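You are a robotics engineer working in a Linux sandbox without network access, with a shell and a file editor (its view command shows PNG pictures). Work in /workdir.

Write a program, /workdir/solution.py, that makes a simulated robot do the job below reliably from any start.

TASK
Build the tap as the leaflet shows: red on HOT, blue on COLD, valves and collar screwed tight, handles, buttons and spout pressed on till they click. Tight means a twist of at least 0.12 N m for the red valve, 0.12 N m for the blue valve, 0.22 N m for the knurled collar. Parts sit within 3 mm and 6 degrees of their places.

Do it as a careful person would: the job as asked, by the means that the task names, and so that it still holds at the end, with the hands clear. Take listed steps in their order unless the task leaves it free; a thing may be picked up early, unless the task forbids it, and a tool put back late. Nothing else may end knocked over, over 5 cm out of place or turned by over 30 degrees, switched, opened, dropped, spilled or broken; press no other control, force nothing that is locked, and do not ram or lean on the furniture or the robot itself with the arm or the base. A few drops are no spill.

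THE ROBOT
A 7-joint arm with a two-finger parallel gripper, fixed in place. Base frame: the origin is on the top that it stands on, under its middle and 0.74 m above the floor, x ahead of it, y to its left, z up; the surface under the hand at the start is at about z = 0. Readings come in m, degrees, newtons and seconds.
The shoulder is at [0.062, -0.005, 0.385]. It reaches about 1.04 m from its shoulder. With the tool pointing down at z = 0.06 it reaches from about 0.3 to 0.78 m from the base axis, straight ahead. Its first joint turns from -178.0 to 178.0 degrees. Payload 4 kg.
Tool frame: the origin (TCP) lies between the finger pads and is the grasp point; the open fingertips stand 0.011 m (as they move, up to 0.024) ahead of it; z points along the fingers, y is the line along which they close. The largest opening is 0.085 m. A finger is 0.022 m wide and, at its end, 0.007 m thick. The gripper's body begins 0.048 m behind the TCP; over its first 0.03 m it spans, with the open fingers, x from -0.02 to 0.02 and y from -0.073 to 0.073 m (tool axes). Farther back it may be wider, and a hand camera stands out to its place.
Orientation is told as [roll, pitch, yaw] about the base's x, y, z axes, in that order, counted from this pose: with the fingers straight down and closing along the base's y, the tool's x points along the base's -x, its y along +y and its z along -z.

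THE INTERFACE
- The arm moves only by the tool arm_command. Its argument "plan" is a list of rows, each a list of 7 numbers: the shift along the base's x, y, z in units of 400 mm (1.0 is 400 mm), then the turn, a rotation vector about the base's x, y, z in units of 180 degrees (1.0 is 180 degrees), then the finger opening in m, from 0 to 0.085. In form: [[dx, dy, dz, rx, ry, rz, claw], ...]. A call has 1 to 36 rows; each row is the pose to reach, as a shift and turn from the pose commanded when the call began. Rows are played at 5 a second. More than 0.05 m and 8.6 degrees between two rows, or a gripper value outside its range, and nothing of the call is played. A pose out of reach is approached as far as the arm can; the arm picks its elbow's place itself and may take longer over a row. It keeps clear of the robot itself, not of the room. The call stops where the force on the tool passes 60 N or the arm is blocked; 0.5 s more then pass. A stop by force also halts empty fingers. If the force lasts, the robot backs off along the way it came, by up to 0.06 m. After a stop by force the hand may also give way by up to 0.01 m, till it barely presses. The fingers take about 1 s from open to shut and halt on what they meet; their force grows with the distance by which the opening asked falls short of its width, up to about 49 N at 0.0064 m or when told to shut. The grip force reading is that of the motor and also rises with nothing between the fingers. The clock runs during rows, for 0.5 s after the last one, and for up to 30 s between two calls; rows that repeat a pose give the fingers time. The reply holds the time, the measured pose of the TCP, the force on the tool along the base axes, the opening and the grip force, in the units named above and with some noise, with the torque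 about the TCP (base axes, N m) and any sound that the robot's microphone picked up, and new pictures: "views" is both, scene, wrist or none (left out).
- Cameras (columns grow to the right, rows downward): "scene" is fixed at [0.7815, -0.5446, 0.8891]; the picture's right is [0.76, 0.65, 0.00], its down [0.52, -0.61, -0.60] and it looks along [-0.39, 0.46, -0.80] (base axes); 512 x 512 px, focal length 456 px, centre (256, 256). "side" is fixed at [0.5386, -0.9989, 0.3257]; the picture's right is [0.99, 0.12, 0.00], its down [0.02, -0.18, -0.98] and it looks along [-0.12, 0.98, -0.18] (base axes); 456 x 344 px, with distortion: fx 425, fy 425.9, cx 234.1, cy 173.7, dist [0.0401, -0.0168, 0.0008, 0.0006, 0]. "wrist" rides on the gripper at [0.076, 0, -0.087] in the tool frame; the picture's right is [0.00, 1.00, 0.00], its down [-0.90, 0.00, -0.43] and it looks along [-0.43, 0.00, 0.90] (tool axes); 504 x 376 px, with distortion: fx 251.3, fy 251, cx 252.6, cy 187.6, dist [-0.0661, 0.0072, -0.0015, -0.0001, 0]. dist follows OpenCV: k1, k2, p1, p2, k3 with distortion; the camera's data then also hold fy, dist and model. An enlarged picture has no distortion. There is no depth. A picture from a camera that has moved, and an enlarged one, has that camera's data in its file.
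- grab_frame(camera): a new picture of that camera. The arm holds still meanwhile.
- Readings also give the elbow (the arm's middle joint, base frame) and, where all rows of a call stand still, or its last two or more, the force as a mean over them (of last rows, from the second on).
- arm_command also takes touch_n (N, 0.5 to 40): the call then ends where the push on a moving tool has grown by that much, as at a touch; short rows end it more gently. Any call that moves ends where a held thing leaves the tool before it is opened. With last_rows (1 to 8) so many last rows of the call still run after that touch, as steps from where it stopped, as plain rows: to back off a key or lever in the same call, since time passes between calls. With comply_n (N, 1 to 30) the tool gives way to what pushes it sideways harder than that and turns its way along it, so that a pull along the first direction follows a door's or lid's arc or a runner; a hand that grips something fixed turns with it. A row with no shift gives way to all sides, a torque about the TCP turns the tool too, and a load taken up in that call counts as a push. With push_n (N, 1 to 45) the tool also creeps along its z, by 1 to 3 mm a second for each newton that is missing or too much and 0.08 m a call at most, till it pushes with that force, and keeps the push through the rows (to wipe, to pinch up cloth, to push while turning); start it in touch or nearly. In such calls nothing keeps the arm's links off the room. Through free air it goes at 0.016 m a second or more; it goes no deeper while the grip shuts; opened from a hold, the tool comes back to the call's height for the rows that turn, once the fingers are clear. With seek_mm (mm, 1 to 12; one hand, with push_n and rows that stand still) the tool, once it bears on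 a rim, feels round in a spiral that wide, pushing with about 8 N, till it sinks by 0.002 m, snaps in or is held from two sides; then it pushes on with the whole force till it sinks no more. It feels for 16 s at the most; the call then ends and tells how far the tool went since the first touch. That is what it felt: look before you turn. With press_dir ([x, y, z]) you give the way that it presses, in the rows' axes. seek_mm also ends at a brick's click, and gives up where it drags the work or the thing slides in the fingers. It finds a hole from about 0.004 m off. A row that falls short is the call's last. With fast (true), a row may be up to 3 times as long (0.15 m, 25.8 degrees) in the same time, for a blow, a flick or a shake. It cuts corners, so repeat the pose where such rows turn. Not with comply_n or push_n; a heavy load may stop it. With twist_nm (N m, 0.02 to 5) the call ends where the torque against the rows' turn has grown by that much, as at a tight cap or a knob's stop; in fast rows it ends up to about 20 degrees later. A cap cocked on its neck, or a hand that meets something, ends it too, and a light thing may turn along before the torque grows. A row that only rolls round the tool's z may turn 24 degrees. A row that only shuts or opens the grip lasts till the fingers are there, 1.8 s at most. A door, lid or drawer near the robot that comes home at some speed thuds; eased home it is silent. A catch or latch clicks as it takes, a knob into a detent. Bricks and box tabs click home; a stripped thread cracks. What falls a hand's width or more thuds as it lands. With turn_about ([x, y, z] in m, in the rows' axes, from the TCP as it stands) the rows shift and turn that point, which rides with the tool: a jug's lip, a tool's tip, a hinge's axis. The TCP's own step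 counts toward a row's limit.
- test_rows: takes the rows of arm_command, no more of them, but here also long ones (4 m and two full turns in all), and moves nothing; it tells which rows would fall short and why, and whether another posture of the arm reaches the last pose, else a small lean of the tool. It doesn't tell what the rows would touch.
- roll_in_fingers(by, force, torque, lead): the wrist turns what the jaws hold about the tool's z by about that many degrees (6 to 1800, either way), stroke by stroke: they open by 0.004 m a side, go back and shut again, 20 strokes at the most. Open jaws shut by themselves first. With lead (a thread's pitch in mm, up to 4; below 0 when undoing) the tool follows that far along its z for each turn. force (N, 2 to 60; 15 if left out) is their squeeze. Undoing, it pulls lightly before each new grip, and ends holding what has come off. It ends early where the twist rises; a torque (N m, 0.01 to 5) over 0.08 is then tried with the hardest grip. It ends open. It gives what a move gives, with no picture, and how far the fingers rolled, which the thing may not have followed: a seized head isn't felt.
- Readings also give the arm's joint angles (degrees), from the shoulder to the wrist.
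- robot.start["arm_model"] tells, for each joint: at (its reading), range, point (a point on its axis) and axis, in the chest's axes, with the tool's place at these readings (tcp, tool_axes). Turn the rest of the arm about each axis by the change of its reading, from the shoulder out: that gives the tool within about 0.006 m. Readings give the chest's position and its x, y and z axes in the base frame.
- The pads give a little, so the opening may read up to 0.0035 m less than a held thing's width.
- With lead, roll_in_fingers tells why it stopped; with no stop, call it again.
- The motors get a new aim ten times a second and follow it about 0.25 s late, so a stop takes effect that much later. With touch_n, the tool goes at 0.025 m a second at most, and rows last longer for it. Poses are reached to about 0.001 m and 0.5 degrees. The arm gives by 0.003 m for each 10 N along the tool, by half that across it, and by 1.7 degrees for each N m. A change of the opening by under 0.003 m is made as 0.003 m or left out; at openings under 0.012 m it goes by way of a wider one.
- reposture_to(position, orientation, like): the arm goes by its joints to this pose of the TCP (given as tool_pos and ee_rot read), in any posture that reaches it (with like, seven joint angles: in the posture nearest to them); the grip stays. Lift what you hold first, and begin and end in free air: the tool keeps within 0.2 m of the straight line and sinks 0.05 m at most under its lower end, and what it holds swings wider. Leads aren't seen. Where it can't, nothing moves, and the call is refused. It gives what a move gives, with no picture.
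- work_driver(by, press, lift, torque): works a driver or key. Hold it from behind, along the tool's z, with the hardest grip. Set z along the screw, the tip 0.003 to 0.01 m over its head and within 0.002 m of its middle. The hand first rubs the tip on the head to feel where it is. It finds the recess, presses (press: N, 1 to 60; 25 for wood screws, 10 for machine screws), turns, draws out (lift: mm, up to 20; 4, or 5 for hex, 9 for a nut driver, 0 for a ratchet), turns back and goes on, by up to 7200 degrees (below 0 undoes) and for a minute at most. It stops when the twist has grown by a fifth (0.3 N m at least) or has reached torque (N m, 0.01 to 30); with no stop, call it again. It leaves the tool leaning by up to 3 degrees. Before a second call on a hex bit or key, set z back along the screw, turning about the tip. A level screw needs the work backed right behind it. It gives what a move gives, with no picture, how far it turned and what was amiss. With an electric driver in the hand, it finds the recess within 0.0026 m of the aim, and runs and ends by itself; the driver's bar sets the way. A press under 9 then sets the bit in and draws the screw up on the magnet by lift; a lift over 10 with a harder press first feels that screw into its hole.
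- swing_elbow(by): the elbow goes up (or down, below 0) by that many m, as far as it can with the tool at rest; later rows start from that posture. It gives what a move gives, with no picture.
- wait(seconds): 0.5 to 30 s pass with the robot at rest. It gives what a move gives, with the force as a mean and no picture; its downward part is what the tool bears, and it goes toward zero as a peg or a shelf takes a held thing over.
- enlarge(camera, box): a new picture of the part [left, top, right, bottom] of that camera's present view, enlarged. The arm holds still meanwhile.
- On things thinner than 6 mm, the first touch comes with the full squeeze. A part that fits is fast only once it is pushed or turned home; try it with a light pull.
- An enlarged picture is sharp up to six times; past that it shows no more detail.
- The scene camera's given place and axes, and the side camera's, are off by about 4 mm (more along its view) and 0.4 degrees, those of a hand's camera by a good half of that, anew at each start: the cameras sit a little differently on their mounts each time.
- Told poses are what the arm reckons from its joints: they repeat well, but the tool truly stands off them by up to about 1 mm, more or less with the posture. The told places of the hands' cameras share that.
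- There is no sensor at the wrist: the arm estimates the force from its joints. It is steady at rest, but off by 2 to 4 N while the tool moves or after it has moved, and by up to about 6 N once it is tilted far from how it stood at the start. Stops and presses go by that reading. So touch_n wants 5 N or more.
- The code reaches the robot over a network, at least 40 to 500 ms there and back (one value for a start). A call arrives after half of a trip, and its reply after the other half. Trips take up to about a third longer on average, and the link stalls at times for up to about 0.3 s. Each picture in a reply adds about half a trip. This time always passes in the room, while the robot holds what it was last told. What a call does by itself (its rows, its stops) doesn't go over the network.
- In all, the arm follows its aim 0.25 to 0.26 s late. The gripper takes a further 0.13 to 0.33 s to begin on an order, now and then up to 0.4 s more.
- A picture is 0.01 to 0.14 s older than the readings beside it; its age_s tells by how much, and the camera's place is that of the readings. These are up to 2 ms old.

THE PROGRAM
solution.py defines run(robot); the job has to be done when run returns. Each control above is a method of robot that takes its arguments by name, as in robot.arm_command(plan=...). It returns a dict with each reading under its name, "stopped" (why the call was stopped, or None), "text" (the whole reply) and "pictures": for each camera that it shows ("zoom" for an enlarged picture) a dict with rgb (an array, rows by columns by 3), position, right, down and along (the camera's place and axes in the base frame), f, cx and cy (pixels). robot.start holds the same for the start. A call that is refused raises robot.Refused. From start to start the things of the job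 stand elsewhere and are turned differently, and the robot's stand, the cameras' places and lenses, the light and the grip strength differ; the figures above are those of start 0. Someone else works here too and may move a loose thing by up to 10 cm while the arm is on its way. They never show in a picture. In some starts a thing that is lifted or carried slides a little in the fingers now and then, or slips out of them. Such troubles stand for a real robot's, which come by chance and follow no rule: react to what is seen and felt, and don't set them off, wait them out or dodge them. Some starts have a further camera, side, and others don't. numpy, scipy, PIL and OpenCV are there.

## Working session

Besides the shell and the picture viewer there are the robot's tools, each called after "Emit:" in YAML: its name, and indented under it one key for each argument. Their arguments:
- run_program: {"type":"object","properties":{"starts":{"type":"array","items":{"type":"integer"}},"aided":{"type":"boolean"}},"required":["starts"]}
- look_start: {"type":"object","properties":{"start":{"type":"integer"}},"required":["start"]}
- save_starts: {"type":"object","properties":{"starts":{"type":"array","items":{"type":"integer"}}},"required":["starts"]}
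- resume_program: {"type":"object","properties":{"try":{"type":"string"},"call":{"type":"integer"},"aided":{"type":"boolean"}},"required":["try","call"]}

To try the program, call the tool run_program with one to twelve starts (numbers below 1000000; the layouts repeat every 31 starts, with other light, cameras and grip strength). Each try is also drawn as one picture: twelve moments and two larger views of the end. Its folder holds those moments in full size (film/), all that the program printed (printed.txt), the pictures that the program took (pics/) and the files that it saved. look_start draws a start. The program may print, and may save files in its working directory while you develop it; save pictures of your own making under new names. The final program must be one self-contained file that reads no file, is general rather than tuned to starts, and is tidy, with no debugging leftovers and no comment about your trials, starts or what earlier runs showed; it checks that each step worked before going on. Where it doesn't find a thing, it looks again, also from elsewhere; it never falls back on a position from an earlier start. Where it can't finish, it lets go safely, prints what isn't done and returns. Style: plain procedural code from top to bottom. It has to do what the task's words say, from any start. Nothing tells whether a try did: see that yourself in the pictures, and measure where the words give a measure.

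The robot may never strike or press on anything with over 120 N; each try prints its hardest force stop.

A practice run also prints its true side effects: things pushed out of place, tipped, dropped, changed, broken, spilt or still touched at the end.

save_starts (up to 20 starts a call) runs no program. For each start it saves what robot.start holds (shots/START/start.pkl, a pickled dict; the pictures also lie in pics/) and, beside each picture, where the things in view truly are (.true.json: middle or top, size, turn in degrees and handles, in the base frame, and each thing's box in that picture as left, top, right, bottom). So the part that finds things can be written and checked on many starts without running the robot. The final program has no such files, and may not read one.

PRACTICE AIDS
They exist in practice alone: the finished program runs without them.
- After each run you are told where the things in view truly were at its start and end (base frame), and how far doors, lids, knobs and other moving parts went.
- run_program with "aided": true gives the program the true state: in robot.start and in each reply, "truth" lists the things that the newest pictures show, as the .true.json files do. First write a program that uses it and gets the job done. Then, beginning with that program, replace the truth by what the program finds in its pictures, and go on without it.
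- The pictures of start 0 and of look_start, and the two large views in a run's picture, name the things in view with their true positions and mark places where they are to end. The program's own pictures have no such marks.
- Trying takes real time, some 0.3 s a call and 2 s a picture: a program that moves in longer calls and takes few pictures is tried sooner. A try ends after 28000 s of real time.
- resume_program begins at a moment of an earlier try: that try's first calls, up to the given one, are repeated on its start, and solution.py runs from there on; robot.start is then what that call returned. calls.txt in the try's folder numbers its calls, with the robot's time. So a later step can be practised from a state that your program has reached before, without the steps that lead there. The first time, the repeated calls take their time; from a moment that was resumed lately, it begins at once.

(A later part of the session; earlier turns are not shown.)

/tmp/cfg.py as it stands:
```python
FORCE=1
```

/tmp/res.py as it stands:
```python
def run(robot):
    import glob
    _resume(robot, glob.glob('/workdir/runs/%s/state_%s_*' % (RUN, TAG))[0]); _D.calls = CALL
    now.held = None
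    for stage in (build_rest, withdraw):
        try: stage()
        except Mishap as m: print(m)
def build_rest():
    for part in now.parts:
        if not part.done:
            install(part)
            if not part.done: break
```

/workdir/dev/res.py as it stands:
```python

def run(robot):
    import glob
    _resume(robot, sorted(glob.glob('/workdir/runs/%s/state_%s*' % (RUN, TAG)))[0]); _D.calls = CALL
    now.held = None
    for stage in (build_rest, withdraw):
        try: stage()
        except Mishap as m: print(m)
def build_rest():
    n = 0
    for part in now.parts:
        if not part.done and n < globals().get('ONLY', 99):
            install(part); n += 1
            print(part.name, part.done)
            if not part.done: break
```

```bash
cd /workdir && cat src/h_run.py && sed -n 1,60p src/a_geo.py
```

```text
# ---------------------------------------------------------------- the job

def begin(robot):
    now.robot, now.clicked, now.held, now.hold, now.opening = robot, False, None, None, 0.085
    take_readings(robot.start)
    now.aim, now.aim_weight, now.repeats, now.dice = now.tool, 2, 0, np.random.default_rng(0)
    now.cameras = {name: new_camera(name, robot.start['pictures'][name]) for name in ('scene', 'wrist')}
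    now.tap, now.leaflet, now.rack, now.holder = new_fixtures()
    now.parts = new_parts()
    now.things = [now.tap, now.leaflet, now.rack, now.holder, *now.parts]


def build():
    for part in now.parts:
        install(part)
        if not part.done:
            break


def withdraw():
    """Set down what is still held and take the hand up and away."""
    if now.held:
        try:
            put_on_table(now.held)
        except Mishap:
            if now.held:
                move(lifted(now.aim, -now.tool[2, 3]), step=0.01, touch_n=6)
                let_go(now.held, now.width + 0.016, LIFT)
    back_off()


def run(robot):
    begin(robot)
    for stage in (get_to_know_the_table, build, withdraw):
        try:
            if stage is not build or now.tap.pose is not None:
                stage()
        except Mishap as mishap:
            print(mishap)
    missing = [part.name for part in now.parts if not part.done]
    print('Not done: ' + ', '.join(missing) if missing else 'The tap is built.')
"""Assemble the kitchen tap as its leaflet shows.

Shapes are given in mm; everything else is in m and degrees. A pose is a 4 x 4 matrix.
The tap's frame has its origin on the table under the middle column, x towards COLD and
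y away from the labels. A part's frame has z along its axis, from the end that goes in first.
"""
import itertools
import math
import re
from types import SimpleNamespace

import cv2
import numpy as np
from scipy.spatial import KDTree
from scipy.spatial.transform import Rotation

MM = 0.001
X, Y, Z = np.eye(3)


# ---------------------------------------------------------------- poses

def shift(*vector):
    pose = np.eye(4)
    pose[:3, 3] = np.ravel(vector)
    return pose


def turn(axis, degrees):
    pose = np.eye(4)
    pose[:3, :3] = cv2.Rodrigues(np.asarray(axis, float) * math.radians(degrees))[0]
    return pose


def turn_about(point, axis, degrees):
    return shift(point) @ turn(axis, degrees) @ shift(-point)


def inverse(pose):
    return np.linalg.inv(pose)


def carry(pose, points):
    return np.asarray(points) @ pose[:3, :3].T + pose[:3, 3]


def norm(vectors):
    return np.linalg.norm(vectors, axis=-1)


def unit(vectors):
    return vectors / (norm(vectors)[..., None] + 1e-15)


def angle_between(a, b):
    return math.degrees(math.acos(np.clip(unit(a) @ unit(b), -1, 1)))


def turn_between(start, end):
    """Rotation vector, in degrees about the base axes, from one pose to another."""
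```

Emit:
run_program:
  starts: [191,192,193,194,195,196,197,198,199,200,201,202]

```text
start 191: the program ran to its end; ended at 1110 s after 466 calls; force stops 0; side effects: none; picture: runs/062_start191/film.png
truly, at the start (base frame, m): valve shroud middle [0.166, -0.25, 0.01], turned 155.0 degrees; valve shroud middle [0.408, -0.26, 0.01], turned 135.0 degrees; white spout liner middle [0.651, 0.12, 0.016], turned -89.0 degrees; red valve middle [0.372, -0.04, 0.012], turned 16.0 degrees; red cross handle middle [0.344, -0.148, 0.011], turned -39.0 degrees; red index button middle [0.411, 0.103, 0.008], turned 65.0 degrees; blue valve middle [0.533, 0.33, 0.012], turned 111.0 degrees; blue cross handle middle [0.288, 0.124, 0.011], turned 101.0 degrees; blue index button middle [0.346, 0.078, 0.008], turned 149.0 degrees; knurled collar middle [0.585, -0.038, 0.012], turned 162.0 degrees; swan neck spout middle [0.677, 0.243, 0.081], turned -135.0 degrees; leaflet middle [0.72, -0.164, 0.133], turned -131.0 degrees
truly, at the end (base frame, m): valve shroud middle [0.439, 0.0, 0.08], turned 160.0 degrees; valve shroud middle [0.566, 0.128, 0.08], turned -152.0 degrees; white spout liner middle [0.503, 0.064, 0.076], turned -68.0 degrees; red valve middle [0.566, 0.127, 0.078], turned 59.0 degrees; red cross handle middle [0.566, 0.127, 0.104], turned -45.0 degrees; red index button middle [0.566, 0.127, 0.118], turned 46.0 degrees; blue valve middle [0.438, 0.0, 0.078], turned 161.0 degrees; blue cross handle middle [0.438, 0.0, 0.104], turned 45.0 degrees; blue index button middle [0.438, 0.0, 0.118], turned -135.0 degrees; knurled collar middle [0.502, 0.064, 0.083], turned 171.0 degrees; swan neck spout middle [0.466, 0.099, 0.131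], turned -134.0 degrees; leaflet middle [0.72, -0.164, 0.133], turned -131.0 degrees
blue valve on COLD: the fingers did not close on it
blue valve on COLD: it is not where it was
shroud on HOT: stopped in row 3: the held thing left the tool; the commanded pose is now the measured one
shroud on HOT: it slipped out of the fingers
The tap is built.

start 192: the program ran to its end; ended at 1039 s after 473 calls; force stops 0; side effects: none; picture: runs/062_start192/film.png
truly, at the start (base frame, m): valve shroud middle [0.373, -0.09, 0.01], turned -167.0 degrees; valve shroud middle [0.58, -0.112, 0.01], turned 49.0 degrees; white spout liner middle [0.662, -0.07, 0.016], turned -16.0 degrees; red valve middle [0.492, -0.329, 0.012], turned -121.0 degrees; red cross handle middle [0.666, -0.165, 0.011], turned 133.0 degrees; red index button middle [0.587, -0.348, 0.008], turned -145.0 degrees; blue valve middle [0.835, -0.114, 0.012], turned 130.0 degrees; blue cross handle middle [0.56, 0.048, 0.011], turned 69.0 degrees; blue index button middle [0.299, 0.159, 0.008], turned 12.0 degrees; knurled collar middle [0.364, -0.183, 0.012], turned -51.0 degrees; swan neck spout middle [0.738, -0.394, 0.081], turned 135.0 degrees; leaflet middle [0.34, -0.448, 0.133], turned 147.0 degrees
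truly, at the end (base frame, m): valve shroud middle [0.622, -0.284, 0.08], turned 109.0 degrees; valve shroud middle [0.495, -0.155, 0.08], turned 27.0 degrees; white spout liner middle [0.559, -0.219, 0.075], turned -44.0 degrees; red cross handle middle [0.622, -0.283, 0.104], turned 135.0 degrees; red index button middle [0.622, -0.283, 0.118], turned -43.0 degrees; blue valve middle [0.495, -0.156, 0.078], turned -45.0 degrees; blue cross handle middle [0.495, -0.156, 0.104], turned 45.0 degrees; blue index button middle [0.495, -0.156, 0.118], turned 133.0 degrees; knurled collar middle [0.559, -0.219, 0.083], turned -28.0 degrees; swan neck spout middle [0.594, -0.184, 0.131], turned 135.0 degrees; leaflet middle [0.34, -0.448, 0.133], turned 147.0 degrees
shroud on HOT: stopped in row 3: the held thing left the tool; the commanded pose is now the measured one
shroud on HOT: it slipped out of the fingers
shroud on HOT: the fingers did not close on it
shroud on HOT: it is not where it was
spout: it is not where it was
The tap is built.

start 193: the program ran to its end; ended at 916 s after 380 calls; force stops 0; side effects: none; picture: runs/062_start193/film.png
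truly, at the start (base frame, m): valve shroud middle [0.69, -0.048, 0.01], turned -91.0 degrees; valve shroud middle [0.633, 0.245, 0.01], turned -11.0 degrees; white spout liner middle [0.584, 0.289, 0.016], turned 73.0 degrees; red valve middle [0.637, -0.106, 0.012], turned -145.0 degrees; red cross handle middle [0.655, 0.131, 0.011], turned 140.0 degrees; red index button middle [0.532, 0.25, 0.008], turned 44.0 degrees; blue valve middle [0.38, -0.238, 0.012], turned -12.0 degrees; blue cross handle middle [0.722, 0.39, 0.011], turned 2.0 degrees; blue index button middle [0.636, -0.024, 0.008], turned 161.0 degrees; knurled collar middle [0.594, 0.067, 0.012], turned 69.0 degrees; swan neck spout middle [0.313, -0.101, 0.081], turned 45.0 degrees; leaflet middle [0.328, 0.339, 0.133], turned 32.0 degrees
truly, at the end (base frame, m): valve shroud middle [0.425, 0.014, 0.08], turned -30.0 degrees; valve shroud middle [0.552, 0.141, 0.08], turned -41.0 degrees; white spout liner middle [0.488, 0.078, 0.076], turned 35.0 degrees; red valve middle [0.424, 0.014, 0.078], turned -178.0 degrees; red cross handle middle [0.424, 0.014, 0.104], turned 135.0 degrees; red index button middle [0.424, 0.014, 0.118], turned 44.0 degrees; blue valve middle [0.552, 0.141, 0.078], turned 150.0 degrees; blue cross handle middle [0.552, 0.141, 0.104], turned -45.0 degrees; blue index button middle [0.552, 0.141, 0.118], turned 46.0 degrees; knurled collar middle [0.488, 0.078, 0.083], turned 91.0 degrees; swan neck spout middle [0.523, 0.042, 0.131], turned 45.0 degrees; leaflet middle [0.328, 0.339, 0.133], turned 32.0 degrees
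The tap is built.

start 194: the program ran to its end; ended at 915 s after 394 calls; force stops 0; side effects: none; picture: runs/062_start194/film.png
truly, at the start (base frame, m): valve shroud middle [0.607, 0.04, 0.01], turned 16.0 degrees; valve shroud middle [0.554, -0.051, 0.01], turned 54.0 degrees; white spout liner middle [0.699, 0.276, 0.016], turned 98.0 degrees; red valve middle [0.718, 0.147, 0.012], turned -108.0 degrees; red cross handle middle [0.368, -0.048, 0.011], turned -144.0 degrees; red index button middle [0.487, 0.23, 0.008], turned 78.0 degrees; blue valve middle [0.482, 0.338, 0.012], turned -117.0 degrees; blue cross handle middle [0.384, 0.191, 0.011], turned 83.0 degrees; blue index button middle [0.497, 0.148, 0.008], turned 46.0 degrees; knurled collar middle [0.531, 0.199, 0.012], turned -133.0 degrees; swan neck spout middle [0.747, 0.313, 0.081], turned -135.0 degrees
truly, at the end (base frame, m): valve shroud middle [0.51, 0.071, 0.08], turned 27.0 degrees; valve shroud middle [0.637, 0.197, 0.08], turned 72.0 degrees; white spout liner middle [0.573, 0.135, 0.076], turned 75.0 degrees; red valve middle [0.636, 0.198, 0.078], turned -164.0 degrees; red cross handle middle [0.636, 0.198, 0.104], turned -135.0 degrees; red index button middle [0.636, 0.198, 0.118], turned 44.0 degrees; blue valve middle [0.509, 0.071, 0.078], turned -164.0 degrees; blue cross handle middle [0.509, 0.071, 0.104], turned 45.0 degrees; blue index button middle [0.509, 0.071, 0.118], turned -136.0 degrees; knurled collar middle [0.573, 0.134, 0.083], turned -137.0 degrees; swan neck spout middle [0.537, 0.169, 0.131], turned -134.0 degrees; leaflet middle [0.832, -0.041, 0.133], turned -136.0 degrees
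The tap is built.

start 195: the program ran to its end; ended at 1000 s after 450 calls; force stops 0; side effects: none; picture: runs/062_start195/film.png
truly, at the start (base frame, m): valve shroud middle [0.833, -0.137, 0.01], turned -23.0 degrees; valve shroud middle [0.462, -0.22, 0.01], turned 141.0 degrees; white spout liner middle [0.386, 0.232, 0.016], turned 152.0 degrees; red valve middle [0.452, 0.09, 0.012], turned -152.0 degrees; red cross handle middle [0.495, -0.438, 0.011], turned 17.0 degrees; red index button middle [0.656, -0.265, 0.008], turned 95.0 degrees; blue valve middle [0.442, -0.148, 0.012], turned 41.0 degrees; blue cross handle middle [0.751, -0.366, 0.011], turned 79.0 degrees; blue index button middle [0.542, -0.21, 0.008], turned -55.0 degrees; knurled collar middle [0.318, -0.17, 0.012], turned 85.0 degrees; swan neck spout middle [0.323, 0.111, 0.081], turned -45.0 degrees; leaflet middle [0.719, 0.138, 0.133], turned -41.0 degrees
truly, at the end (base frame, m): valve shroud middle [0.439, 0.0, 0.08], turned 75.0 degrees; valve shroud middle [0.565, -0.128, 0.08], turned 147.0 degrees; white spout liner middle [0.502, -0.064, 0.075], turned 139.0 degrees; red valve middle [0.438, 0.0, 0.078], turned 151.0 degrees; red cross handle middle [0.438, 0.0, 0.104], turned 135.0 degrees; red index button middle [0.438, 0.0, 0.118], turned 135.0 degrees; blue valve middle [0.566, -0.127, 0.078], turned 30.0 degrees; blue cross handle middle [0.566, -0.127, 0.104], turned 135.0 degrees; blue index button middle [0.566, -0.127, 0.118], turned -46.0 degrees; knurled collar middle [0.502, -0.064, 0.083], turned 102.0 degrees; swan neck spout middle [0.467, -0.099, 0.131], turned -45.0 degrees; leaflet middle [0.719, 0.138, 0.133], turned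 -41.0 degrees
red handle on HOT: stopped in row 2: the held thing left the tool; the commanded pose is now the measured one
red handle on HOT: it slipped out of the fingers
The tap is built.

start 196: the program ran to its end; ended at 1054 s after 471 calls; force stops 0; side effects: none; picture: runs/062_start196/film.png
truly, at the start (base frame, m): valve shroud middle [0.201, -0.229, 0.01], turned -110.0 degrees; valve shroud middle [0.563, -0.458, 0.01], turned -59.0 degrees; white spout liner middle [0.629, -0.242, 0.016], turned -103.0 degrees; red valve middle [0.774, -0.255, 0.012], turned -94.0 degrees; red cross handle middle [0.71, -0.073, 0.011], turned 41.0 degrees; red index button middle [0.852, -0.136, 0.008], turned -54.0 degrees; blue valve middle [0.695, -0.205, 0.012], turned -121.0 degrees; blue cross handle middle [0.541, -0.087, 0.011], turned -74.0 degrees; blue index button middle [0.337, 0.077, 0.008], turned -81.0 degrees; knurled collar middle [0.402, -0.02, 0.012], turned 98.0 degrees; swan neck spout middle [0.738, -0.465, 0.081], turned 135.0 degrees
truly, at the end (base frame, m): valve shroud middle [0.495, -0.226, 0.08], turned -166.0 degrees; valve shroud middle [0.623, -0.354, 0.08], turned -38.0 degrees; white spout liner middle [0.559, -0.29, 0.076], turned -106.0 degrees; red valve middle [0.622, -0.354, 0.078], turned 75.0 degrees; red cross handle middle [0.622, -0.354, 0.104], turned 45.0 degrees; red index button middle [0.622, -0.354, 0.118], turned -42.0 degrees; blue valve middle [0.495, -0.226, 0.078], turned 30.0 degrees; blue cross handle middle [0.495, -0.226, 0.104], turned -135.0 degrees; blue index button middle [0.495, -0.226, 0.118], turned 135.0 degrees; knurled collar middle [0.559, -0.29, 0.083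], turned -3.0 degrees; swan neck spout middle [0.594, -0.255, 0.131], turned 135.0 degrees; leaflet middle [0.346, -0.461, 0.133], turned 131.0 degrees
red valve on HOT: the held thing left the tool; the commanded pose is now the measured one
red valve on HOT: it slipped out of the fingers
red valve on HOT: it is not where it was
shroud on COLD: the held thing left the tool; the commanded pose is now the measured one
shroud on COLD: it slipped out of the fingers
The tap is built.

start 197: the program ran to its end; ended at 1169 s after 526 calls; force stops 0; side effects: none; picture: runs/062_start197/film.png
truly, at the start (base frame, m): valve shroud middle [0.543, 0.353, 0.01], turned -100.0 degrees; valve shroud middle [0.442, 0.245, 0.01], turned 32.0 degrees; white spout liner middle [0.327, -0.116, 0.016], turned -67.0 degrees; red valve middle [0.262, 0.069, 0.012], turned -176.0 degrees; red cross handle middle [0.693, 0.313, 0.011], turned 153.0 degrees; red index button middle [0.715, 0.174, 0.008], turned -55.0 degrees; blue valve middle [0.659, 0.077, 0.012], turned 35.0 degrees; blue cross handle middle [0.89, 0.431, 0.011], turned 20.0 degrees; blue index button middle [0.56, 0.083, 0.008], turned -107.0 degrees; knurled collar middle [0.859, 0.229, 0.012], turned 13.0 degrees; swan neck spout middle [0.349, 0.005, 0.081], turned 45.0 degrees; leaflet middle [0.291, 0.368, 0.133], turned 54.0 degrees
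truly, at the end (base frame, m): valve shroud middle [0.587, 0.248, 0.08], turned -151.0 degrees; valve shroud middle [0.46, 0.121, 0.08], turned 30.0 degrees; white spout liner middle [0.524, 0.184, 0.076], turned 169.0 degrees; red valve middle [0.46, 0.12, 0.078], turned -134.0 degrees; red cross handle middle [0.46, 0.12, 0.104], turned 135.0 degrees; red index button middle [0.46, 0.12, 0.118], turned -134.0 degrees; blue valve middle [0.587, 0.248, 0.078], turned 15.0 degrees; blue cross handle middle [0.587, 0.248, 0.104], turned 135.0 degrees; blue index button middle [0.587, 0.248, 0.118], turned 47.0 degrees; knurled collar middle [0.523, 0.184, 0.083], turned 59.0 degrees; swan neck spout middle [0.559, 0.149, 0.131], turned 45.0 degrees; leaflet middle [0.291, 0.368, 0.133], turned 54.0 degrees
blue handle on COLD: the fingers did not close on it
blue handle on COLD: it is not where it was
liner: it is not on its column
The tap is built.

start 198: the program ran to its end; ended at 873 s after 394 calls; force stops 0; side effects: none; picture: runs/062_start198/film.png
truly, at the start (base frame, m): valve shroud middle [0.595, 0.32, 0.01], turned -88.0 degrees; valve shroud middle [0.808, -0.028, 0.01], turned 50.0 degrees; white spout liner middle [0.542, 0.142, 0.016], turned -149.0 degrees; red valve middle [0.408, 0.163, 0.012], turned 43.0 degrees; red cross handle middle [0.756, 0.109, 0.011], turned 4.0 degrees; red index button middle [0.407, -0.043, 0.008], turned 101.0 degrees; blue valve middle [0.415, 0.336, 0.012], turned 103.0 degrees; blue cross handle middle [0.679, 0.312, 0.011], turned 37.0 degrees; blue index button middle [0.862, 0.156, 0.008], turned 32.0 degrees; knurled collar middle [0.653, 0.013, 0.012], turned -176.0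 degrees; swan neck spout middle [0.35, 0.207, 0.081], turned 0.0 degrees
truly, at the end (base frame, m): valve shroud middle [0.691, 0.21, 0.08], turned -78.0 degrees; valve shroud middle [0.511, 0.21, 0.08], turned 107.0 degrees; white spout liner middle [0.6, 0.21, 0.076], turned -150.0 degrees; red valve middle [0.51, 0.21, 0.078], turned 150.0 degrees; red cross handle middle [0.51, 0.21, 0.104], turned 0.0 degrees; red index button middle [0.51, 0.21, 0.118], turned -179.0 degrees; blue valve middle [0.69, 0.21, 0.078], turned 31.0 degrees; blue cross handle middle [0.69, 0.21, 0.104], turned 0.0 degrees; blue index button middle [0.69, 0.21, 0.118], turned 1.0 degrees; knurled collar middle [0.6, 0.21, 0.083], turned -138.0 degrees; swan neck spout middle [0.599, 0.16, 0.131], turned -1.0 degrees; leaflet middle [0.677, 0.482, 0.133], turned -3.0 degrees
blue handle on COLD: it is not where it was
The tap is built.

start 199: the program ran to its end; ended at 838 s after 387 calls; force stops 0; side effects: none; picture: runs/062_start199/film.png
truly, at the start (base frame, m): valve shroud middle [0.627, -0.128, 0.01], turned -35.0 degrees; valve shroud middle [0.582, -0.422, 0.01], turned -42.0 degrees; white spout liner middle [0.581, 0.074, 0.016], turned 176.0 degrees; red valve middle [0.61, -0.213, 0.012], turned 145.0 degrees; red cross handle middle [0.358, 0.002, 0.011], turned -78.0 degrees; red index button middle [0.662, -0.298, 0.008], turned -170.0 degrees; blue valve middle [0.761, -0.249, 0.012], turned -170.0 degrees; blue cross handle middle [0.258, -0.271, 0.011], turned 44.0 degrees; blue index button middle [0.277, -0.116, 0.008], turned 83.0 degrees; knurled collar middle [0.444, -0.147, 0.012], turned -15.0 degrees; swan neck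 spout middle [0.738, -0.464, 0.081], turned 135.0 degrees
truly, at the end (base frame, m): valve shroud middle [0.622, -0.354, 0.08], turned -86.0 degrees; valve shroud middle [0.495, -0.227, 0.08], turned -34.0 degrees; white spout liner middle [0.559, -0.29, 0.076], turned 105.0 degrees; red valve middle [0.622, -0.354, 0.078], turned 105.0 degrees; red cross handle middle [0.622, -0.354, 0.104], turned -45.0 degrees; red index button middle [0.622, -0.354, 0.118], turned -45.0 degrees; blue valve middle [0.495, -0.226, 0.078], turned -180.0 degrees; blue cross handle middle [0.495, -0.226, 0.104], turned 45.0 degrees; blue index button middle [0.495, -0.226, 0.118], turned 137.0 degrees; knurled collar middle [0.559, -0.29, 0.083], turned -21.0 degrees; swan neck spout middle [0.593, -0.254, 0.131], turned 136.0 degrees; leaflet middle [0.404, -0.527, 0.133], turned 147.0 degrees
The tap is built.

start 200: the program ran to its end; ended at 1065 s after 484 calls; force stops 0; side effects: none; picture: runs/062_start200/film.png
truly, at the start (base frame, m): valve shroud middle [0.491, 0.255, 0.01], turned -89.0 degrees; valve shroud middle [0.765, 0.165, 0.01], turned 166.0 degrees; white spout liner middle [0.388, 0.221, 0.016], turned 1.0 degrees; red valve middle [0.264, 0.1, 0.012], turned -17.0 degrees; red cross handle middle [0.645, 0.333, 0.011], turned -13.0 degrees; red index button middle [0.835, 0.207, 0.008], turned 10.0 degrees; blue valve middle [0.567, 0.115, 0.012], turned -180.0 degrees; blue cross handle middle [0.718, 0.399, 0.011], turned 94.0 degrees; blue index button middle [0.604, 0.508, 0.008], turned 30.0 degrees; knurled collar middle [0.734, 0.264, 0.012], turned -92.0 degrees; swan neck spout middle [0.313, -0.03, 0.081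], turned 45.0 degrees; leaflet middle [0.318, 0.373, 0.133], turned 42.0 degrees
truly, at the end (base frame, m): valve shroud middle [0.552, 0.212, 0.08], turned -104.0 degrees; valve shroud middle [0.425, 0.085, 0.08], turned -131.0 degrees; white spout liner middle [0.488, 0.149, 0.076], turned -5.0 degrees; red valve middle [0.424, 0.085, 0.078], turned 45.0 degrees; red cross handle middle [0.424, 0.085, 0.104], turned -45.0 degrees; red index button middle [0.424, 0.085, 0.118], turned 45.0 degrees; blue valve middle [0.551, 0.212, 0.078], turned -135.0 degrees; blue cross handle middle [0.551, 0.212, 0.104], turned 45.0 degrees; blue index button middle [0.551, 0.212, 0.118], turned 46.0 degrees; knurled collar middle [0.488, 0.149, 0.083], turned -55.0 degrees; swan neck spout middle [0.523, 0.113, 0.131], turned 45.0 degrees; leaflet middle [0.318, 0.373, 0.133], turned 42.0 degrees
red valve on HOT: stopped in row 3: the held thing left the tool; the commanded pose is now the measured one
red valve on HOT: it slipped out of the fingers
shroud on HOT: stopped in row 3: the held thing left the tool; the commanded pose is now the measured one
shroud on HOT: it slipped out of the fingers
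collar: the fingers did not close on it
collar: it is not where it was
The tap is built.

start 201: the program ran to its end; ended at 899 s after 394 calls; force stops 0; side effects: none; picture: runs/062_start201/film.png
truly, at the start (base frame, m): valve shroud middle [0.833, 0.337, 0.01], turned -155.0 degrees; valve shroud middle [0.397, 0.044, 0.01], turned -61.0 degrees; white spout liner middle [0.767, 0.193, 0.016], turned -38.0 degrees; red valve middle [0.407, 0.246, 0.013], turned -79.0 degrees; red cross handle middle [0.457, 0.342, 0.011], turned -141.0 degrees; red index button middle [0.67, 0.312, 0.008], turned 53.0 degrees; blue valve middle [0.623, 0.19, 0.012], turned -15.0 degrees; blue cross handle middle [0.55, 0.444, 0.011], turned 162.0 degrees; blue index button middle [0.679, 0.09, 0.008], turned 137.0 degrees; knurled collar middle [0.525, 0.126, 0.012], turned 178.0 degrees; swan neck spout middle [0.313, 0.04, 0.081], turned 45.0 degrees; leaflet middle [0.295, 0.464, 0.133], turned 33.0 degrees
truly, at the end (base frame, m): valve shroud middle [0.424, 0.155, 0.08], turned -73.0 degrees; valve shroud middle [0.552, 0.284, 0.08], turned -16.0 degrees; white spout liner middle [0.488, 0.22, 0.075], turned -67.0 degrees; red valve middle [0.424, 0.156, 0.078], turned -180.0 degrees; red cross handle middle [0.424, 0.156, 0.104], turned -135.0 degrees; red index button middle [0.424, 0.156, 0.118], turned 45.0 degrees; blue valve middle [0.551, 0.283, 0.078], turned 75.0 degrees; blue cross handle middle [0.551, 0.283, 0.104], turned 135.0 degrees; blue index button middle [0.551, 0.283, 0.118], turned 43.0 degrees; knurled collar middle [0.488, 0.219, 0.083], turned 180.0 degrees; swan neck spout middle [0.523, 0.184, 0.131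], turned 45.0 degrees; leaflet middle [0.295, 0.464, 0.133], turned 33.0 degrees
shroud on HOT: the hand does not get to its place
The tap is built.

start 202: the program ran to its end; ended at 912 s after 388 calls; force stops 0; side effects: none; picture: runs/062_start202/film.png
truly, at the start (base frame, m): valve shroud middle [0.579, 0.326, 0.01], turned -111.0 degrees; valve shroud middle [0.781, 0.459, 0.01], turned 21.0 degrees; white spout liner middle [0.293, 0.154, 0.016], turned -20.0 degrees; red valve middle [0.592, -0.073, 0.012], turned 147.0 degrees; red cross handle middle [0.454, 0.231, 0.011], turned -99.0 degrees; red index button middle [0.709, 0.182, 0.008], turned 115.0 degrees; blue valve middle [0.507, -0.087, 0.012], turned -157.0 degrees; blue cross handle middle [0.612, 0.089, 0.011], turned 57.0 degrees; blue index button middle [0.592, 0.159, 0.008], turned 157.0 degrees; knurled collar middle [0.666, 0.366, 0.012], turned 80.0 degrees; swan neck spout middle [0.313, -0.03, 0.081], turned 45.0 degrees; leaflet middle [0.288, 0.353, 0.133], turned 43.0 degrees
truly, at the end (base frame, m): valve shroud middle [0.425, 0.085, 0.08], turned -91.0 degrees; valve shroud middle [0.552, 0.213, 0.08], turned -37.0 degrees; white spout liner middle [0.488, 0.149, 0.076], turned 10.0 degrees; red valve middle [0.424, 0.085, 0.078], turned 61.0 degrees; red cross handle middle [0.424, 0.085, 0.104], turned -135.0 degrees; red index button middle [0.424, 0.085, 0.118], turned 46.0 degrees; blue valve middle [0.551, 0.212, 0.078], turned 165.0 degrees; blue cross handle middle [0.551, 0.212, 0.104], turned 45.0 degrees; blue index button middle [0.551, 0.212, 0.118], turned 46.0 degrees; knurled collar middle [0.488, 0.149, 0.083],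 turned 119.0 degrees; swan neck spout middle [0.523, 0.113, 0.131], turned 45.0 degrees; leaflet middle [0.288, 0.353, 0.133], turned 43.0 degrees
The tap is built.
```

View /workdir/runs/062_start197/film.png

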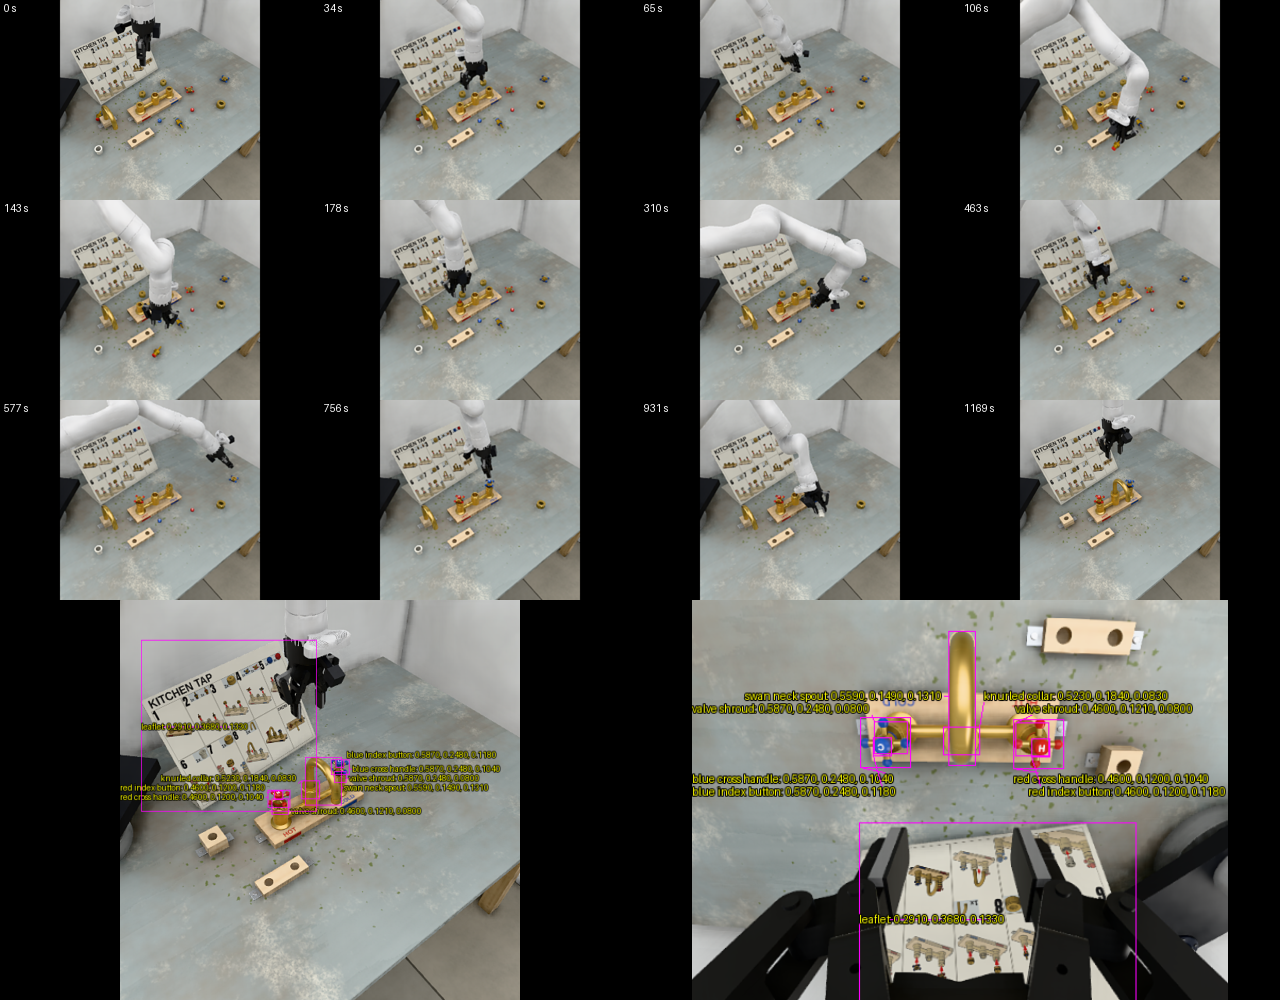

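```bash
cd /workdir && ls runs/062_start197 && wc -l runs/062_start197/calls.txt && head -5 runs/062_start197/calls.txt | cut -c1-250 && cat runs/062_start197/printed.txt && ls runs/062_start197/pics | wc -l; cat src/g_job.py
```

```text
calls.txt
film
film.png
pics
printed.txt
solution.py
526 runs/062_start197/calls.txt
1 0.3 s enlarge
2 1.6 s enlarge
3 1.8 s enlarge
4 2.0 s enlarge
5 2.5 s enlarge
blue handle on COLD: the fingers did not close on it
blue handle on COLD: it is not where it was
liner: it is not on its column
The tap is built.
256


# ---------------------------------------------------------------- handling a part

def with_letter(view, part, pose):
    """A button's pose with x along its letter's right; other parts keep theirs."""
    if part.kind != 'button':
        return pose
    degrees, sureness = letter_turn(view, pose, part.paint)
    return pose @ turn(Z, wrapped(degrees, 360 / len(part.spins))) if sureness > 0.5 else pose


def lose(part, reason):
    part.last_seen, part.pose = now.tool[:3, 3] if now.held else centre_of(part), None
    now.held = None
    raise Mishap(reason)


def close_views(part, pose, border):
    """Close views of a part. The wrist camera sees the spout edge on, so for that the scene camera looks too."""
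    cameras = ('wrist', 'scene') if part.kind == 'spout' else ('wrist',)
    return [look(camera, centre_of(part, pose), part.size + border) for camera in cameras]


def look_again(part):
    """Measure a loose part from close by."""
    views = close_views(part, part.pose, 0.04)
    score, pose = examine(views, part, [part.pose], 0.012)
    if score < LIKE_ENOUGH:
        lose(part, 'it is not where it was')
    part.pose = with_letter(views[0], part, pose)


def reach_down(tool, way=Z):
    for _ in range(3):
        move(tool, step=0.005, touch_n=12)
        if now.stop or miss(tool) < 2 * MM:
            break
    if miss(tool) > 3 * MM:
        move(shift(LIFT * way) @ tool)
        raise Mishap('the fingers met something on the way down')


def drag_clear(part):
    """Draw a part that has no room for the fingers away from what stands round it."""
    tool, joints, slide = plan_drag(part) or (None, None, None)
    if tool is None:
        lose(part, 'there is no room to grip it')
    set_fingers(0)
    travel(drawn_back(tool), joints)
    settle(lifted(tool, 0.01))
    move(lifted(tool, -6 * MM), step=2 * MM, touch_n=6)
    move(lifted(now.aim, -2.5 * MM))
    move(shift(slide) @ now.aim, step=4 * MM, touch_n=20)
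    move(lifted(now.aim, 0.012))
    move(drawn_back(shift(slide) @ tool))
    pin_down(part, centre_of(part) + slide)


def pick_up(part):
    for _ in range(4):
        grip, planned = plan_pick(part), part.pose
        if not grip:
            return drag_clear(part)
        spread_fingers(grip.opening)
        travel(shift(LIFT * grip.way) @ part.pose @ inverse(grip.hold), grip.joints)
        look_again(part)
        if part.kind == 'button':
            grip.hold = grip.hold @ turn(Z, heading((inverse(planned) @ part.pose)[:, 0]))
        tool, others = part.pose @ inverse(grip.hold), obstacles(part)
        targets = (part.detour, LIFT) if part.detour else seats(part)
        opening = finger_room(tool, now.joints, grip.width, LIFT, carry(part.pose, part.points), others, grip.way)[1]
        if (opening and miss(shift(LIFT * grip.way) @ tool) < 0.012
                and choose_put(part, grip.hold, grip.width, *targets, now.joints, others)[1]):
            break
    else:
        raise Mishap('no grip suits it')
    set_fingers(opening)
    settle(shift(0.03 * grip.way) @ tool)
    reach_down(tool, grip.way)
    set_fingers(0)
    if not -5 * MM < now.width - grip.width < 2.5 * MM:
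        set_fingers(opening)
        move(shift(LIFT * grip.way) @ tool)
        raise Mishap('the fingers did not close on it')
    now.held, now.hold, now.held_width = part, inverse(now.tool) @ part.pose, now.width
    now.tries, now.clicked = 0, False
    now.hold[1, 3] = grip.hold[1, 3]
    room = KDTree(others).query(carry(lifted(part.pose, LIFT), part.points))[0].min()
    move(lifted(tool, LIFT if room > 5 * MM or part.kind == 'spout' else 0.03), step=0.02)


def check_hold(part):
    if now.width < 3 * MM:
        lose(part, 'it slipped out of the fingers')


def measure_hold(part, more_views=()):
    """See how the part truly sits between the fingers. Returns whether it could be made out."""
    def fitted(pose, play):
        play = [3 * MM] * 3 + [3] * 3 if part.kind == 'spout' else play
        return fit([*views, *more_views], part.mesh, pose, play, 2 * MM, now.tool, other_meshes(part))

    check_hold(part)
    expected = now.tool @ now.hold
    views = close_views(part, expected, 0.02)
    pose, edges = fitted(expected, [2 * MM, MM, MM, 1, 2, 1])
    if edges < 0.6:
        pads = carry(now.tool, (0, 0, fingertip(now.width) - 8 * MM))
        turned_poses = [turn_about(pads, now.tool[:3, 1], degrees) @ expected for degrees in range(-40, 41, 5)]
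        slides = grid(1.5 * MM, 0.014)[:, [0, 2, 1]] @ now.tool[:3, :3].T
        slid = search(views, part.rough, turned_poses, part.step / 2, slides)[0][1]
        slid = refined(views, part, slid)[1] if part.kind == 'spout' else slid
        slid, found = fitted(slid, [3 * MM, MM, 3 * MM, 1, 6, 2])
        pose, edges = (slid, found) if found > edges + 0.03 else (pose, edges)
    if edges > 0.35:
        now.hold = inverse(now.tool) @ with_letter(views[0], part, pose)
    return edges > 0.35


def column_in(view, part):
    """The tap's pose, corrected by where this view shows the column that a part goes on."""
    below = [other for other in now.parts if other.done and other.x == part.x]
    stack = joined(column_mesh(part.x / MM, 32),
                   *[placed(other.mesh, inverse(now.tap.pose) @ other.pose) for other in below])
    pose, edges = fit([view], stack, now.tap.pose, [MM, MM, 0.1 * MM, 0, 0, 0], 1.5 * MM,
                      others=other_meshes(now.tap, *below))
    return pose if edges > 0.3 else now.tap.pose


def let_go(part, opening, rise):
    """Ease off, open the fingers and lift the hand."""
    ease_off()
    part.pose, now.held = now.tool @ now.hold, None
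    set_fingers(opening)
    move(shift(rise * way_off(part, now.aim)) @ now.aim, step=0.02)


def put_on_table(part):
    """Put the held part down on a free spot: as planned, else upright, else as it lay."""
    def choices():
        yield part.detour
        for spot in free_spots(part, others):
            if part.kind not in ('valve', 'spout'):
                yield table_poses(part, now.tool @ now.hold, spot, now.tool[:3, 1], 0)
            yield table_poses(part, part.pose, spot)

    check_hold(part)
    others = obstacles()
    puts = (choose_put(part, now.hold, now.held_width, targets, LIFT, now.joints, others)[1] for targets in choices())
    put = next(filter(None, puts), None)
    if not put:
        raise Mishap('there is no room to put it down')
    travel(lifted(put.target, LIFT) @ inverse(now.hold), put.joints)
    measure_hold(part)
    tool = put.target @ inverse(now.hold)
    move(lifted(tool, 0.015))
    move(lifted(tool, -4 * MM), step=2 * MM, touch_n=6)
    check_hold(part)
    let_go(part, put.opening, LIFT)
    part.last_seen, part.pose = centre_of(part), None


def press_home(deep_enough=-math.inf):
    """Push harder and harder on what the hand bears on, till it clicks or the hand is that low.

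    An earlier click does not end this, for a part can also click as it drops into its bore.
    """
    earlier, now.clicked = now.clicked, False
    for force in (30, 45, 45, None):
        if force:
            push_down(force)
        else:
            move(lifted(now.aim, -3 * MM), step=MM, touch_n=12)
        if now.clicked or now.tool[2, 3] < deep_enough:
            break
    now.clicked = now.clicked or earlier


def line_up(part, put):
    """Hover over the column till the wrist camera shows the part right above it. Returns the tool's pose to go to."""
    travel(lifted(put.target, put.rise) @ inverse(now.hold), put.joints)
    for _ in range(3):
        view = look('wrist', carry(now.tap.pose, (part.x, 0, stack_top(part) - 0.005)), 0.085)
        if not measure_hold(part, [view]):
            raise Mishap('it cannot be made out between the fingers')
        target = column_in(view, part) @ inverse(now.tap.pose) @ put.target
        tool = target @ inverse(now.hold)
        put.opening = finger_room(tool, now.joints, now.held_width, put.rise, carry(target, part.points), obstacles(),
                                  way_off(part, tool))[1]
        if miss(lifted(tool, put.rise)) > 0.02 or not put.opening:
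            break
        if miss(lifted(tool, put.rise)) < 4 * MM:
            return tool
        move(lifted(tool, put.rise))
    raise Mishap('it sits differently in the fingers')


def put_on_tap(part, put):
    """Lower the held part on to its column. A button is only set down, for it must click with one even push.

    The spout is pressed home at once, in the grip, which may slide down it meanwhile.
    """
    tool, slack = line_up(part, put), 2.5 * MM if part.kind in ('button', 'liner') else 6 * MM
    settle(lifted(tool, put.rise - 0.026))
    move(lifted(tool, 0.5 * MM if part.kind == 'button' else -3 * MM), step=2 * MM, touch_n=10)
    check_hold(part)
    if now.tool[2, 3] - tool[2, 3] > slack:
        push_down(12, seek_mm=4)
    if now.tool[2, 3] - tool[2, 3] > slack:
        move(lifted(tool, put.rise), step=0.02)
        raise Mishap('it does not go on')
    if part.kind == 'spout':
        press_home()
    now.hold = inverse(now.tool) @ lifted(put.target, part.home - part.landing if part.kind == 'spout' else 0)
    let_go(part, put.opening, max(put.rise, 0.045))


def deliver(part):
    """Take the held part to the tap or, where this grip will not do, to the table."""
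    check_hold(part)
    now.tries += 1
    put = choose_put(part, now.hold, now.held_width, *seats(part), now.joints, obstacles())[1]
    if put and now.tries <= 3 and not part.detour:
        put_on_tap(part, put)
    else:
        put_on_table(part)
        pin_down(part, part.last_seen)


def stand_over(part, turned_by=0):
    """Bring the open hand upright over a part on the tap."""
    spread_fingers(max(now.opening, 0.05))
    above = carry(now.tap.pose, (part.x, 0, carry(part.pose, part.points)[:, 2].max() + 0.05))
    turns = np.arange(-180, 180, 15)
    go_to_any([hand_pose(above, heading(now.tool[:, 0]) + turned_by + more) for more in turns], abs(turns) / 100)


def inspect(part):
    """Measure how a part sits on its column."""
    views = close_views(part, lifted(part.pose, -0.01), 0.05)
    tap = column_in(views[0], part)
    spins = range(0, 60, 15) if part.kind == 'valve' else [0]
    guesses = [lifted(part.pose, rise) @ turn(Z, spin) for spin in spins for rise in (0, 3 * MM, -3 * MM)]
    score, pose = best_first(likeness(views, part, guess, [MM, MM, 2 * MM, 2, 2, 5], 2 * MM) for guess in guesses)[0]
    if score > LIKE_ENOUGH:
        part.pose = now.tap.pose @ inverse(tap) @ with_letter(views[0], part, pose)
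    return score > LIKE_ENOUGH


def sits(part, height):
    """Whether a part stands on its column, rightly turned and no higher than that."""
    if part.pose is None or now.held:
        return False
    pose = inverse(now.tap.pose @ shift(part.x, 0, 0)) @ part.pose
    twist = abs(wrapped(heading(pose[:, 0]), 360 / len(part.spins))) if part.spins is not ROUND else 0
    return (norm(pose[:2, 3]) < 3 * MM and part.home - 6 * MM < pose[2, 3] < height
            and angle_between(pose[:3, 2], Z) < 6 and twist < 4)


def seen_to_sit(part, height):
    """Look at a part on the tap, and in doubt from other sides too."""
    seen = False
    for turned_by in (0, 60, 60):
        stand_over(part, turned_by)
        if inspect(part):
            seen = True
            if sits(part, height):
                return True
    if not seen:
        lose(part, 'it is not on its column')
    return False


def screw_tight(part):
    width, tips, torque = (0.0277, 23 * MM, 0.35) if part.kind == 'valve' else (0.043, 10 * MM, 0.45)
    set_fingers(width + 0.016)
    tool = hand_pose(carry(now.tap.pose, (part.x, 0, 0)), heading(now.aim[:, 0]))
    tool[2, 3] = part.pose[2, 3] + tips + fingertip(width)
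    settle(lifted(tool, 0.025))
    reach_down(tool)
    stops = 0
    for _ in range(8):
        command('roll_in_fingers', by=90 if stops else 720, force=30, torque=torque, lead=1.5)
        now.opening = now.width
        stops = stops + 1 if 'twist' in (now.stop or '') else 0
        if stops == 2:
            break
    part.pose = lifted(part.pose, now.tool[2, 3] - tool[2, 3])
    move(lifted(now.aim, 0.06))
    return stops == 2


def press_on(part):
    """Press on a part with the fingertips. The liner is home without a click."""
    opening = 0.021 if part.kind == 'liner' else 0
    set_fingers(opening)
    top = part.home + part.mesh['faces'][..., 2].max()
    tool = hand_pose(carry(now.tap.pose, (part.x, 0, top + fingertip(opening))), heading(now.aim[:, 0]))
    settle(lifted(tool, part.landing - part.home + 0.005))
    press_home(tool[2, 3] + 1.5 * MM if part.kind == 'liner' else -math.inf)
    proud = now.tool[2, 3] - tool[2, 3]
    part.pose = lifted(part.pose, now.tap.pose[2, 3] + part.home + proud - part.pose[2, 3])
    move(lifted(now.aim, 0.06))
    return proud < 3 * MM if part.kind == 'liner' else now.clicked


def fasten(part):
    """Returns whether the part was felt or heard to be fast."""
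    if part.kind in ('valve', 'collar'):
        return screw_tight(part)
    if part.kind in ('handle', 'button', 'liner'):
        return press_on(part)
    return part.kind == 'shroud' or now.clicked


def fetch(part):
    """Pick a part up and put it on the tap, or first on a better spot."""
    if not now.held:
        pick_up(part)
    if now.held:
        deliver(part)


def install(part):
    """Do one step of the leaflet, trying again after each mishap."""
    mishaps = []
    for attempt in range(24):
        now.repeats = max(mishaps.count(mishaps[-1]) - 1 if mishaps else 0, attempt // 4)
        if now.repeats > 7:
            break
        try:
            if part.pose is None:
                back_off()
                spread_fingers(0.085)
                find_again(part)
            if not sits(part, part.landing + 3 * MM) or part.kind == 'spout' and not now.clicked:
                fetch(part)
            if part.pose is None or not on_column(part, carry(part.pose, 0.03 * Z)):
                continue
            if not seen_to_sit(part, part.landing + 3 * MM):
                raise Mishap('it does not sit right')
            if not fasten(part) or not seen_to_sit(part, part.home + 3.3 * MM):
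                raise Mishap('it is not home')
            spin = heading((inverse(now.tap.pose) @ part.pose)[:, 0])
            part.pose, part.done = now.tap.pose @ shift(part.x, 0, part.home) @ turn(Z, spin), True
            return
        except Mishap as mishap:
            print(f'{part.name}: {mishap}')
            mishaps.append(str(mishap))
```

```bash
cd /workdir && awk '$2>820 && $2<1010' runs/062_start197/calls.txt | awk '{printf "%s:%s:%s  ", $1,$2,$4} END{print ""}'; ls runs/062_start197/pics | grep png | tail -50 | tr '\n' ' '; cat dev/rs.sh dev/mk.sh; ls dev
```

```text
388:823.3:reposture_to  389:824.0:arm_command  390:824.1:enlarge  391:831.1:enlarge  392:832.4:enlarge  393:832.6:enlarge  394:837.9:reposture_to  395:838.7:arm_command  396:838.7:enlarge  397:844.2:reposture_to  398:844.9:arm_command  399:845.0:enlarge  400:862.2:arm_command  401:864.8:reposture_to  402:865.6:arm_command  403:865.6:enlarge  404:866.7:arm_command  405:868.5:arm_command  406:870.0:arm_command  407:871.2:arm_command  408:873.3:reposture_to  409:875.2:reposture_to  410:877.0:reposture_to  411:878.9:reposture_to  412:879.7:arm_command  413:879.8:enlarge  414:881.3:arm_command  415:883.9:arm_command  416:885.1:arm_command  417:886.2:arm_command  418:887.8:arm_command  419:896.4:reposture_to  420:897.1:arm_command  421:897.2:enlarge  422:902.6:reposture_to  423:903.4:arm_command  424:903.4:enlarge  425:912.5:arm_command  426:915.6:reposture_to  427:918.5:reposture_to  428:921.4:reposture_to  429:922.2:arm_command  430:922.2:enlarge  431:923.3:arm_command  432:925.2:arm_command  433:926.8:arm_command  434:927.9:arm_command  435:931.3:reposture_to  436:933.3:reposture_to  437:935.5:reposture_to  438:937.5:reposture_to  439:938.2:arm_command  440:938.3:enlarge  441:938.4:enlarge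  442:939.3:arm_command  443:940.8:arm_command  444:942.6:arm_command  445:943.8:arm_command  446:945.0:arm_command  447:949.4:reposture_to  448:953.5:reposture_to  449:954.3:arm_command  450:954.3:enlarge  451:955.9:arm_command  452:956.7:arm_command  453:959.6:arm_command  454:962.6:arm_command  455:963.5:arm_command  456:964.9:arm_command  457:965.7:arm_command  458:965.7:enlarge  459:967.4:arm_command  460:968.5:arm_command  461:972.0:reposture_to  462:972.8:arm_command  463:972.9:enlarge  464:973.7:arm_command  465:974.5:arm_command  466:975.3:arm_command  467:977.0:arm_command  468:978.9:arm_command  469:980.8:arm_command  470:985.4:reposture_to  471:987.8:reposture_to  472:988.8:arm_command  473:988.9:enlarge  474:989.0:enlarge  475:990.7:arm_command  476:991.4:arm_command  477:992.2:arm_command  478:995.2:arm_command  479:997.1:arm_command  480:998.3:arm_command  481:999.4:arm_command  482:1002.7:reposture_to  483:1003.4:arm_command  484:1003.5:enlarge  485:1004.5:arm_command  486:1006.3:arm_command  
318_zoom.png 324_zoom.png 333_zoom.png 338_zoom.png 346_zoom.png 347_zoom.png 355_zoom.png 363_zoom.png 368_zoom.png 370_zoom.png 378_zoom.png 379_zoom.png 387_zoom.png 394_zoom.png 398_zoom.png 406_zoom.png 407_zoom.png 415_zoom.png 419_zoom.png 421_zoom.png 426_zoom.png 429_zoom.png 430_zoom.png 431_zoom.png 432_zoom.png 436_zoom.png 439_zoom.png 443_zoom.png 453_zoom.png 462_zoom.png 465_zoom.png 471_zoom.png 482_zoom.png 483_zoom.png 492_zoom.png 500_zoom.png 505_zoom.png 516_zoom.png 517_zoom.png 527_zoom.png 537_zoom.png 542_zoom.png 543_zoom.png 553_zoom.png 554_zoom.png 555_zoom.png 566_zoom.png 567_zoom.png 569_zoom.png 570_zoom.png #!/bin/bash
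# rs.sh RUN TAG CALL [ONLY]
cd /workdir; echo "RUN,TAG,CALL,ONLY='$1','$2',$3,${4:-1}" > /tmp/cfg.py; dev/mk.sh /tmp/cfg.py dev/res.py
#!/bin/bash
cd /workdir; cat src/*.py dev/hooks.py "$@" > solution.py; python -m py_compile solution.py && wc -l solution.py
L.py
L2.py
again.py
b1.py
ba0.py
ba1.py
base.py
c1.py
c2.py
c3.py
c4.py
cal0.npy
e1.py
e10.py
e11.py
e12.py
e2.py
e3.py
e4.py
e5.py
e6.py
e7.py
e8.py
e9.py
ed.py
edg.py
ex.py
f1.py
f2.py
f3.py
f4.py
f5.py
f6.py
hooks.py
k1.py
lay.py
lay2.py
map.py
mc.py
mcall.sh
mcsum.sh
mk.sh
mock.py
mon.py
p1.py
p10.py
p2.py
p3.py
p4.py
p5.py
p6.py
p7.py
p8.py
p9.py
pins.py
places.npy
pr.py
prof.py
q1.py
q2.py
r_all.py
r_know.py
r_see.py
r_t.py
real.py
rep.py
res.py
rs.sh
seg.sh
shp.py
sim.py
stress.py
sum.sh
sweep.py
t1.py
tap1.py
tap2.py
tr.py
tum.py
ut.py
why.py
zz.py
```

```bash
cd /workdir && python - <<'E'
from PIL import Image, ImageDraw
import glob
fs=sorted(glob.glob('runs/062_start197/pics/*.png'))
sel=[f for f in fs if 415<=int(f.split('/')[-1][:3])<=505]
W=6; s=256
im=Image.new('RGB',(W*s,((len(sel)+W-1)//W)*s))
for i,f in enumerate(sel):
    p=Image.open(f).convert('RGB').resize((s,s)); d=ImageDraw.Draw(p); d.text((3,3),f.split('/')[-1],fill='yellow')
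    im.paste(p,((i%W)*s,(i//W)*s))
im.save('/tmp/m197.png')
E
```

```text
(no output)
```

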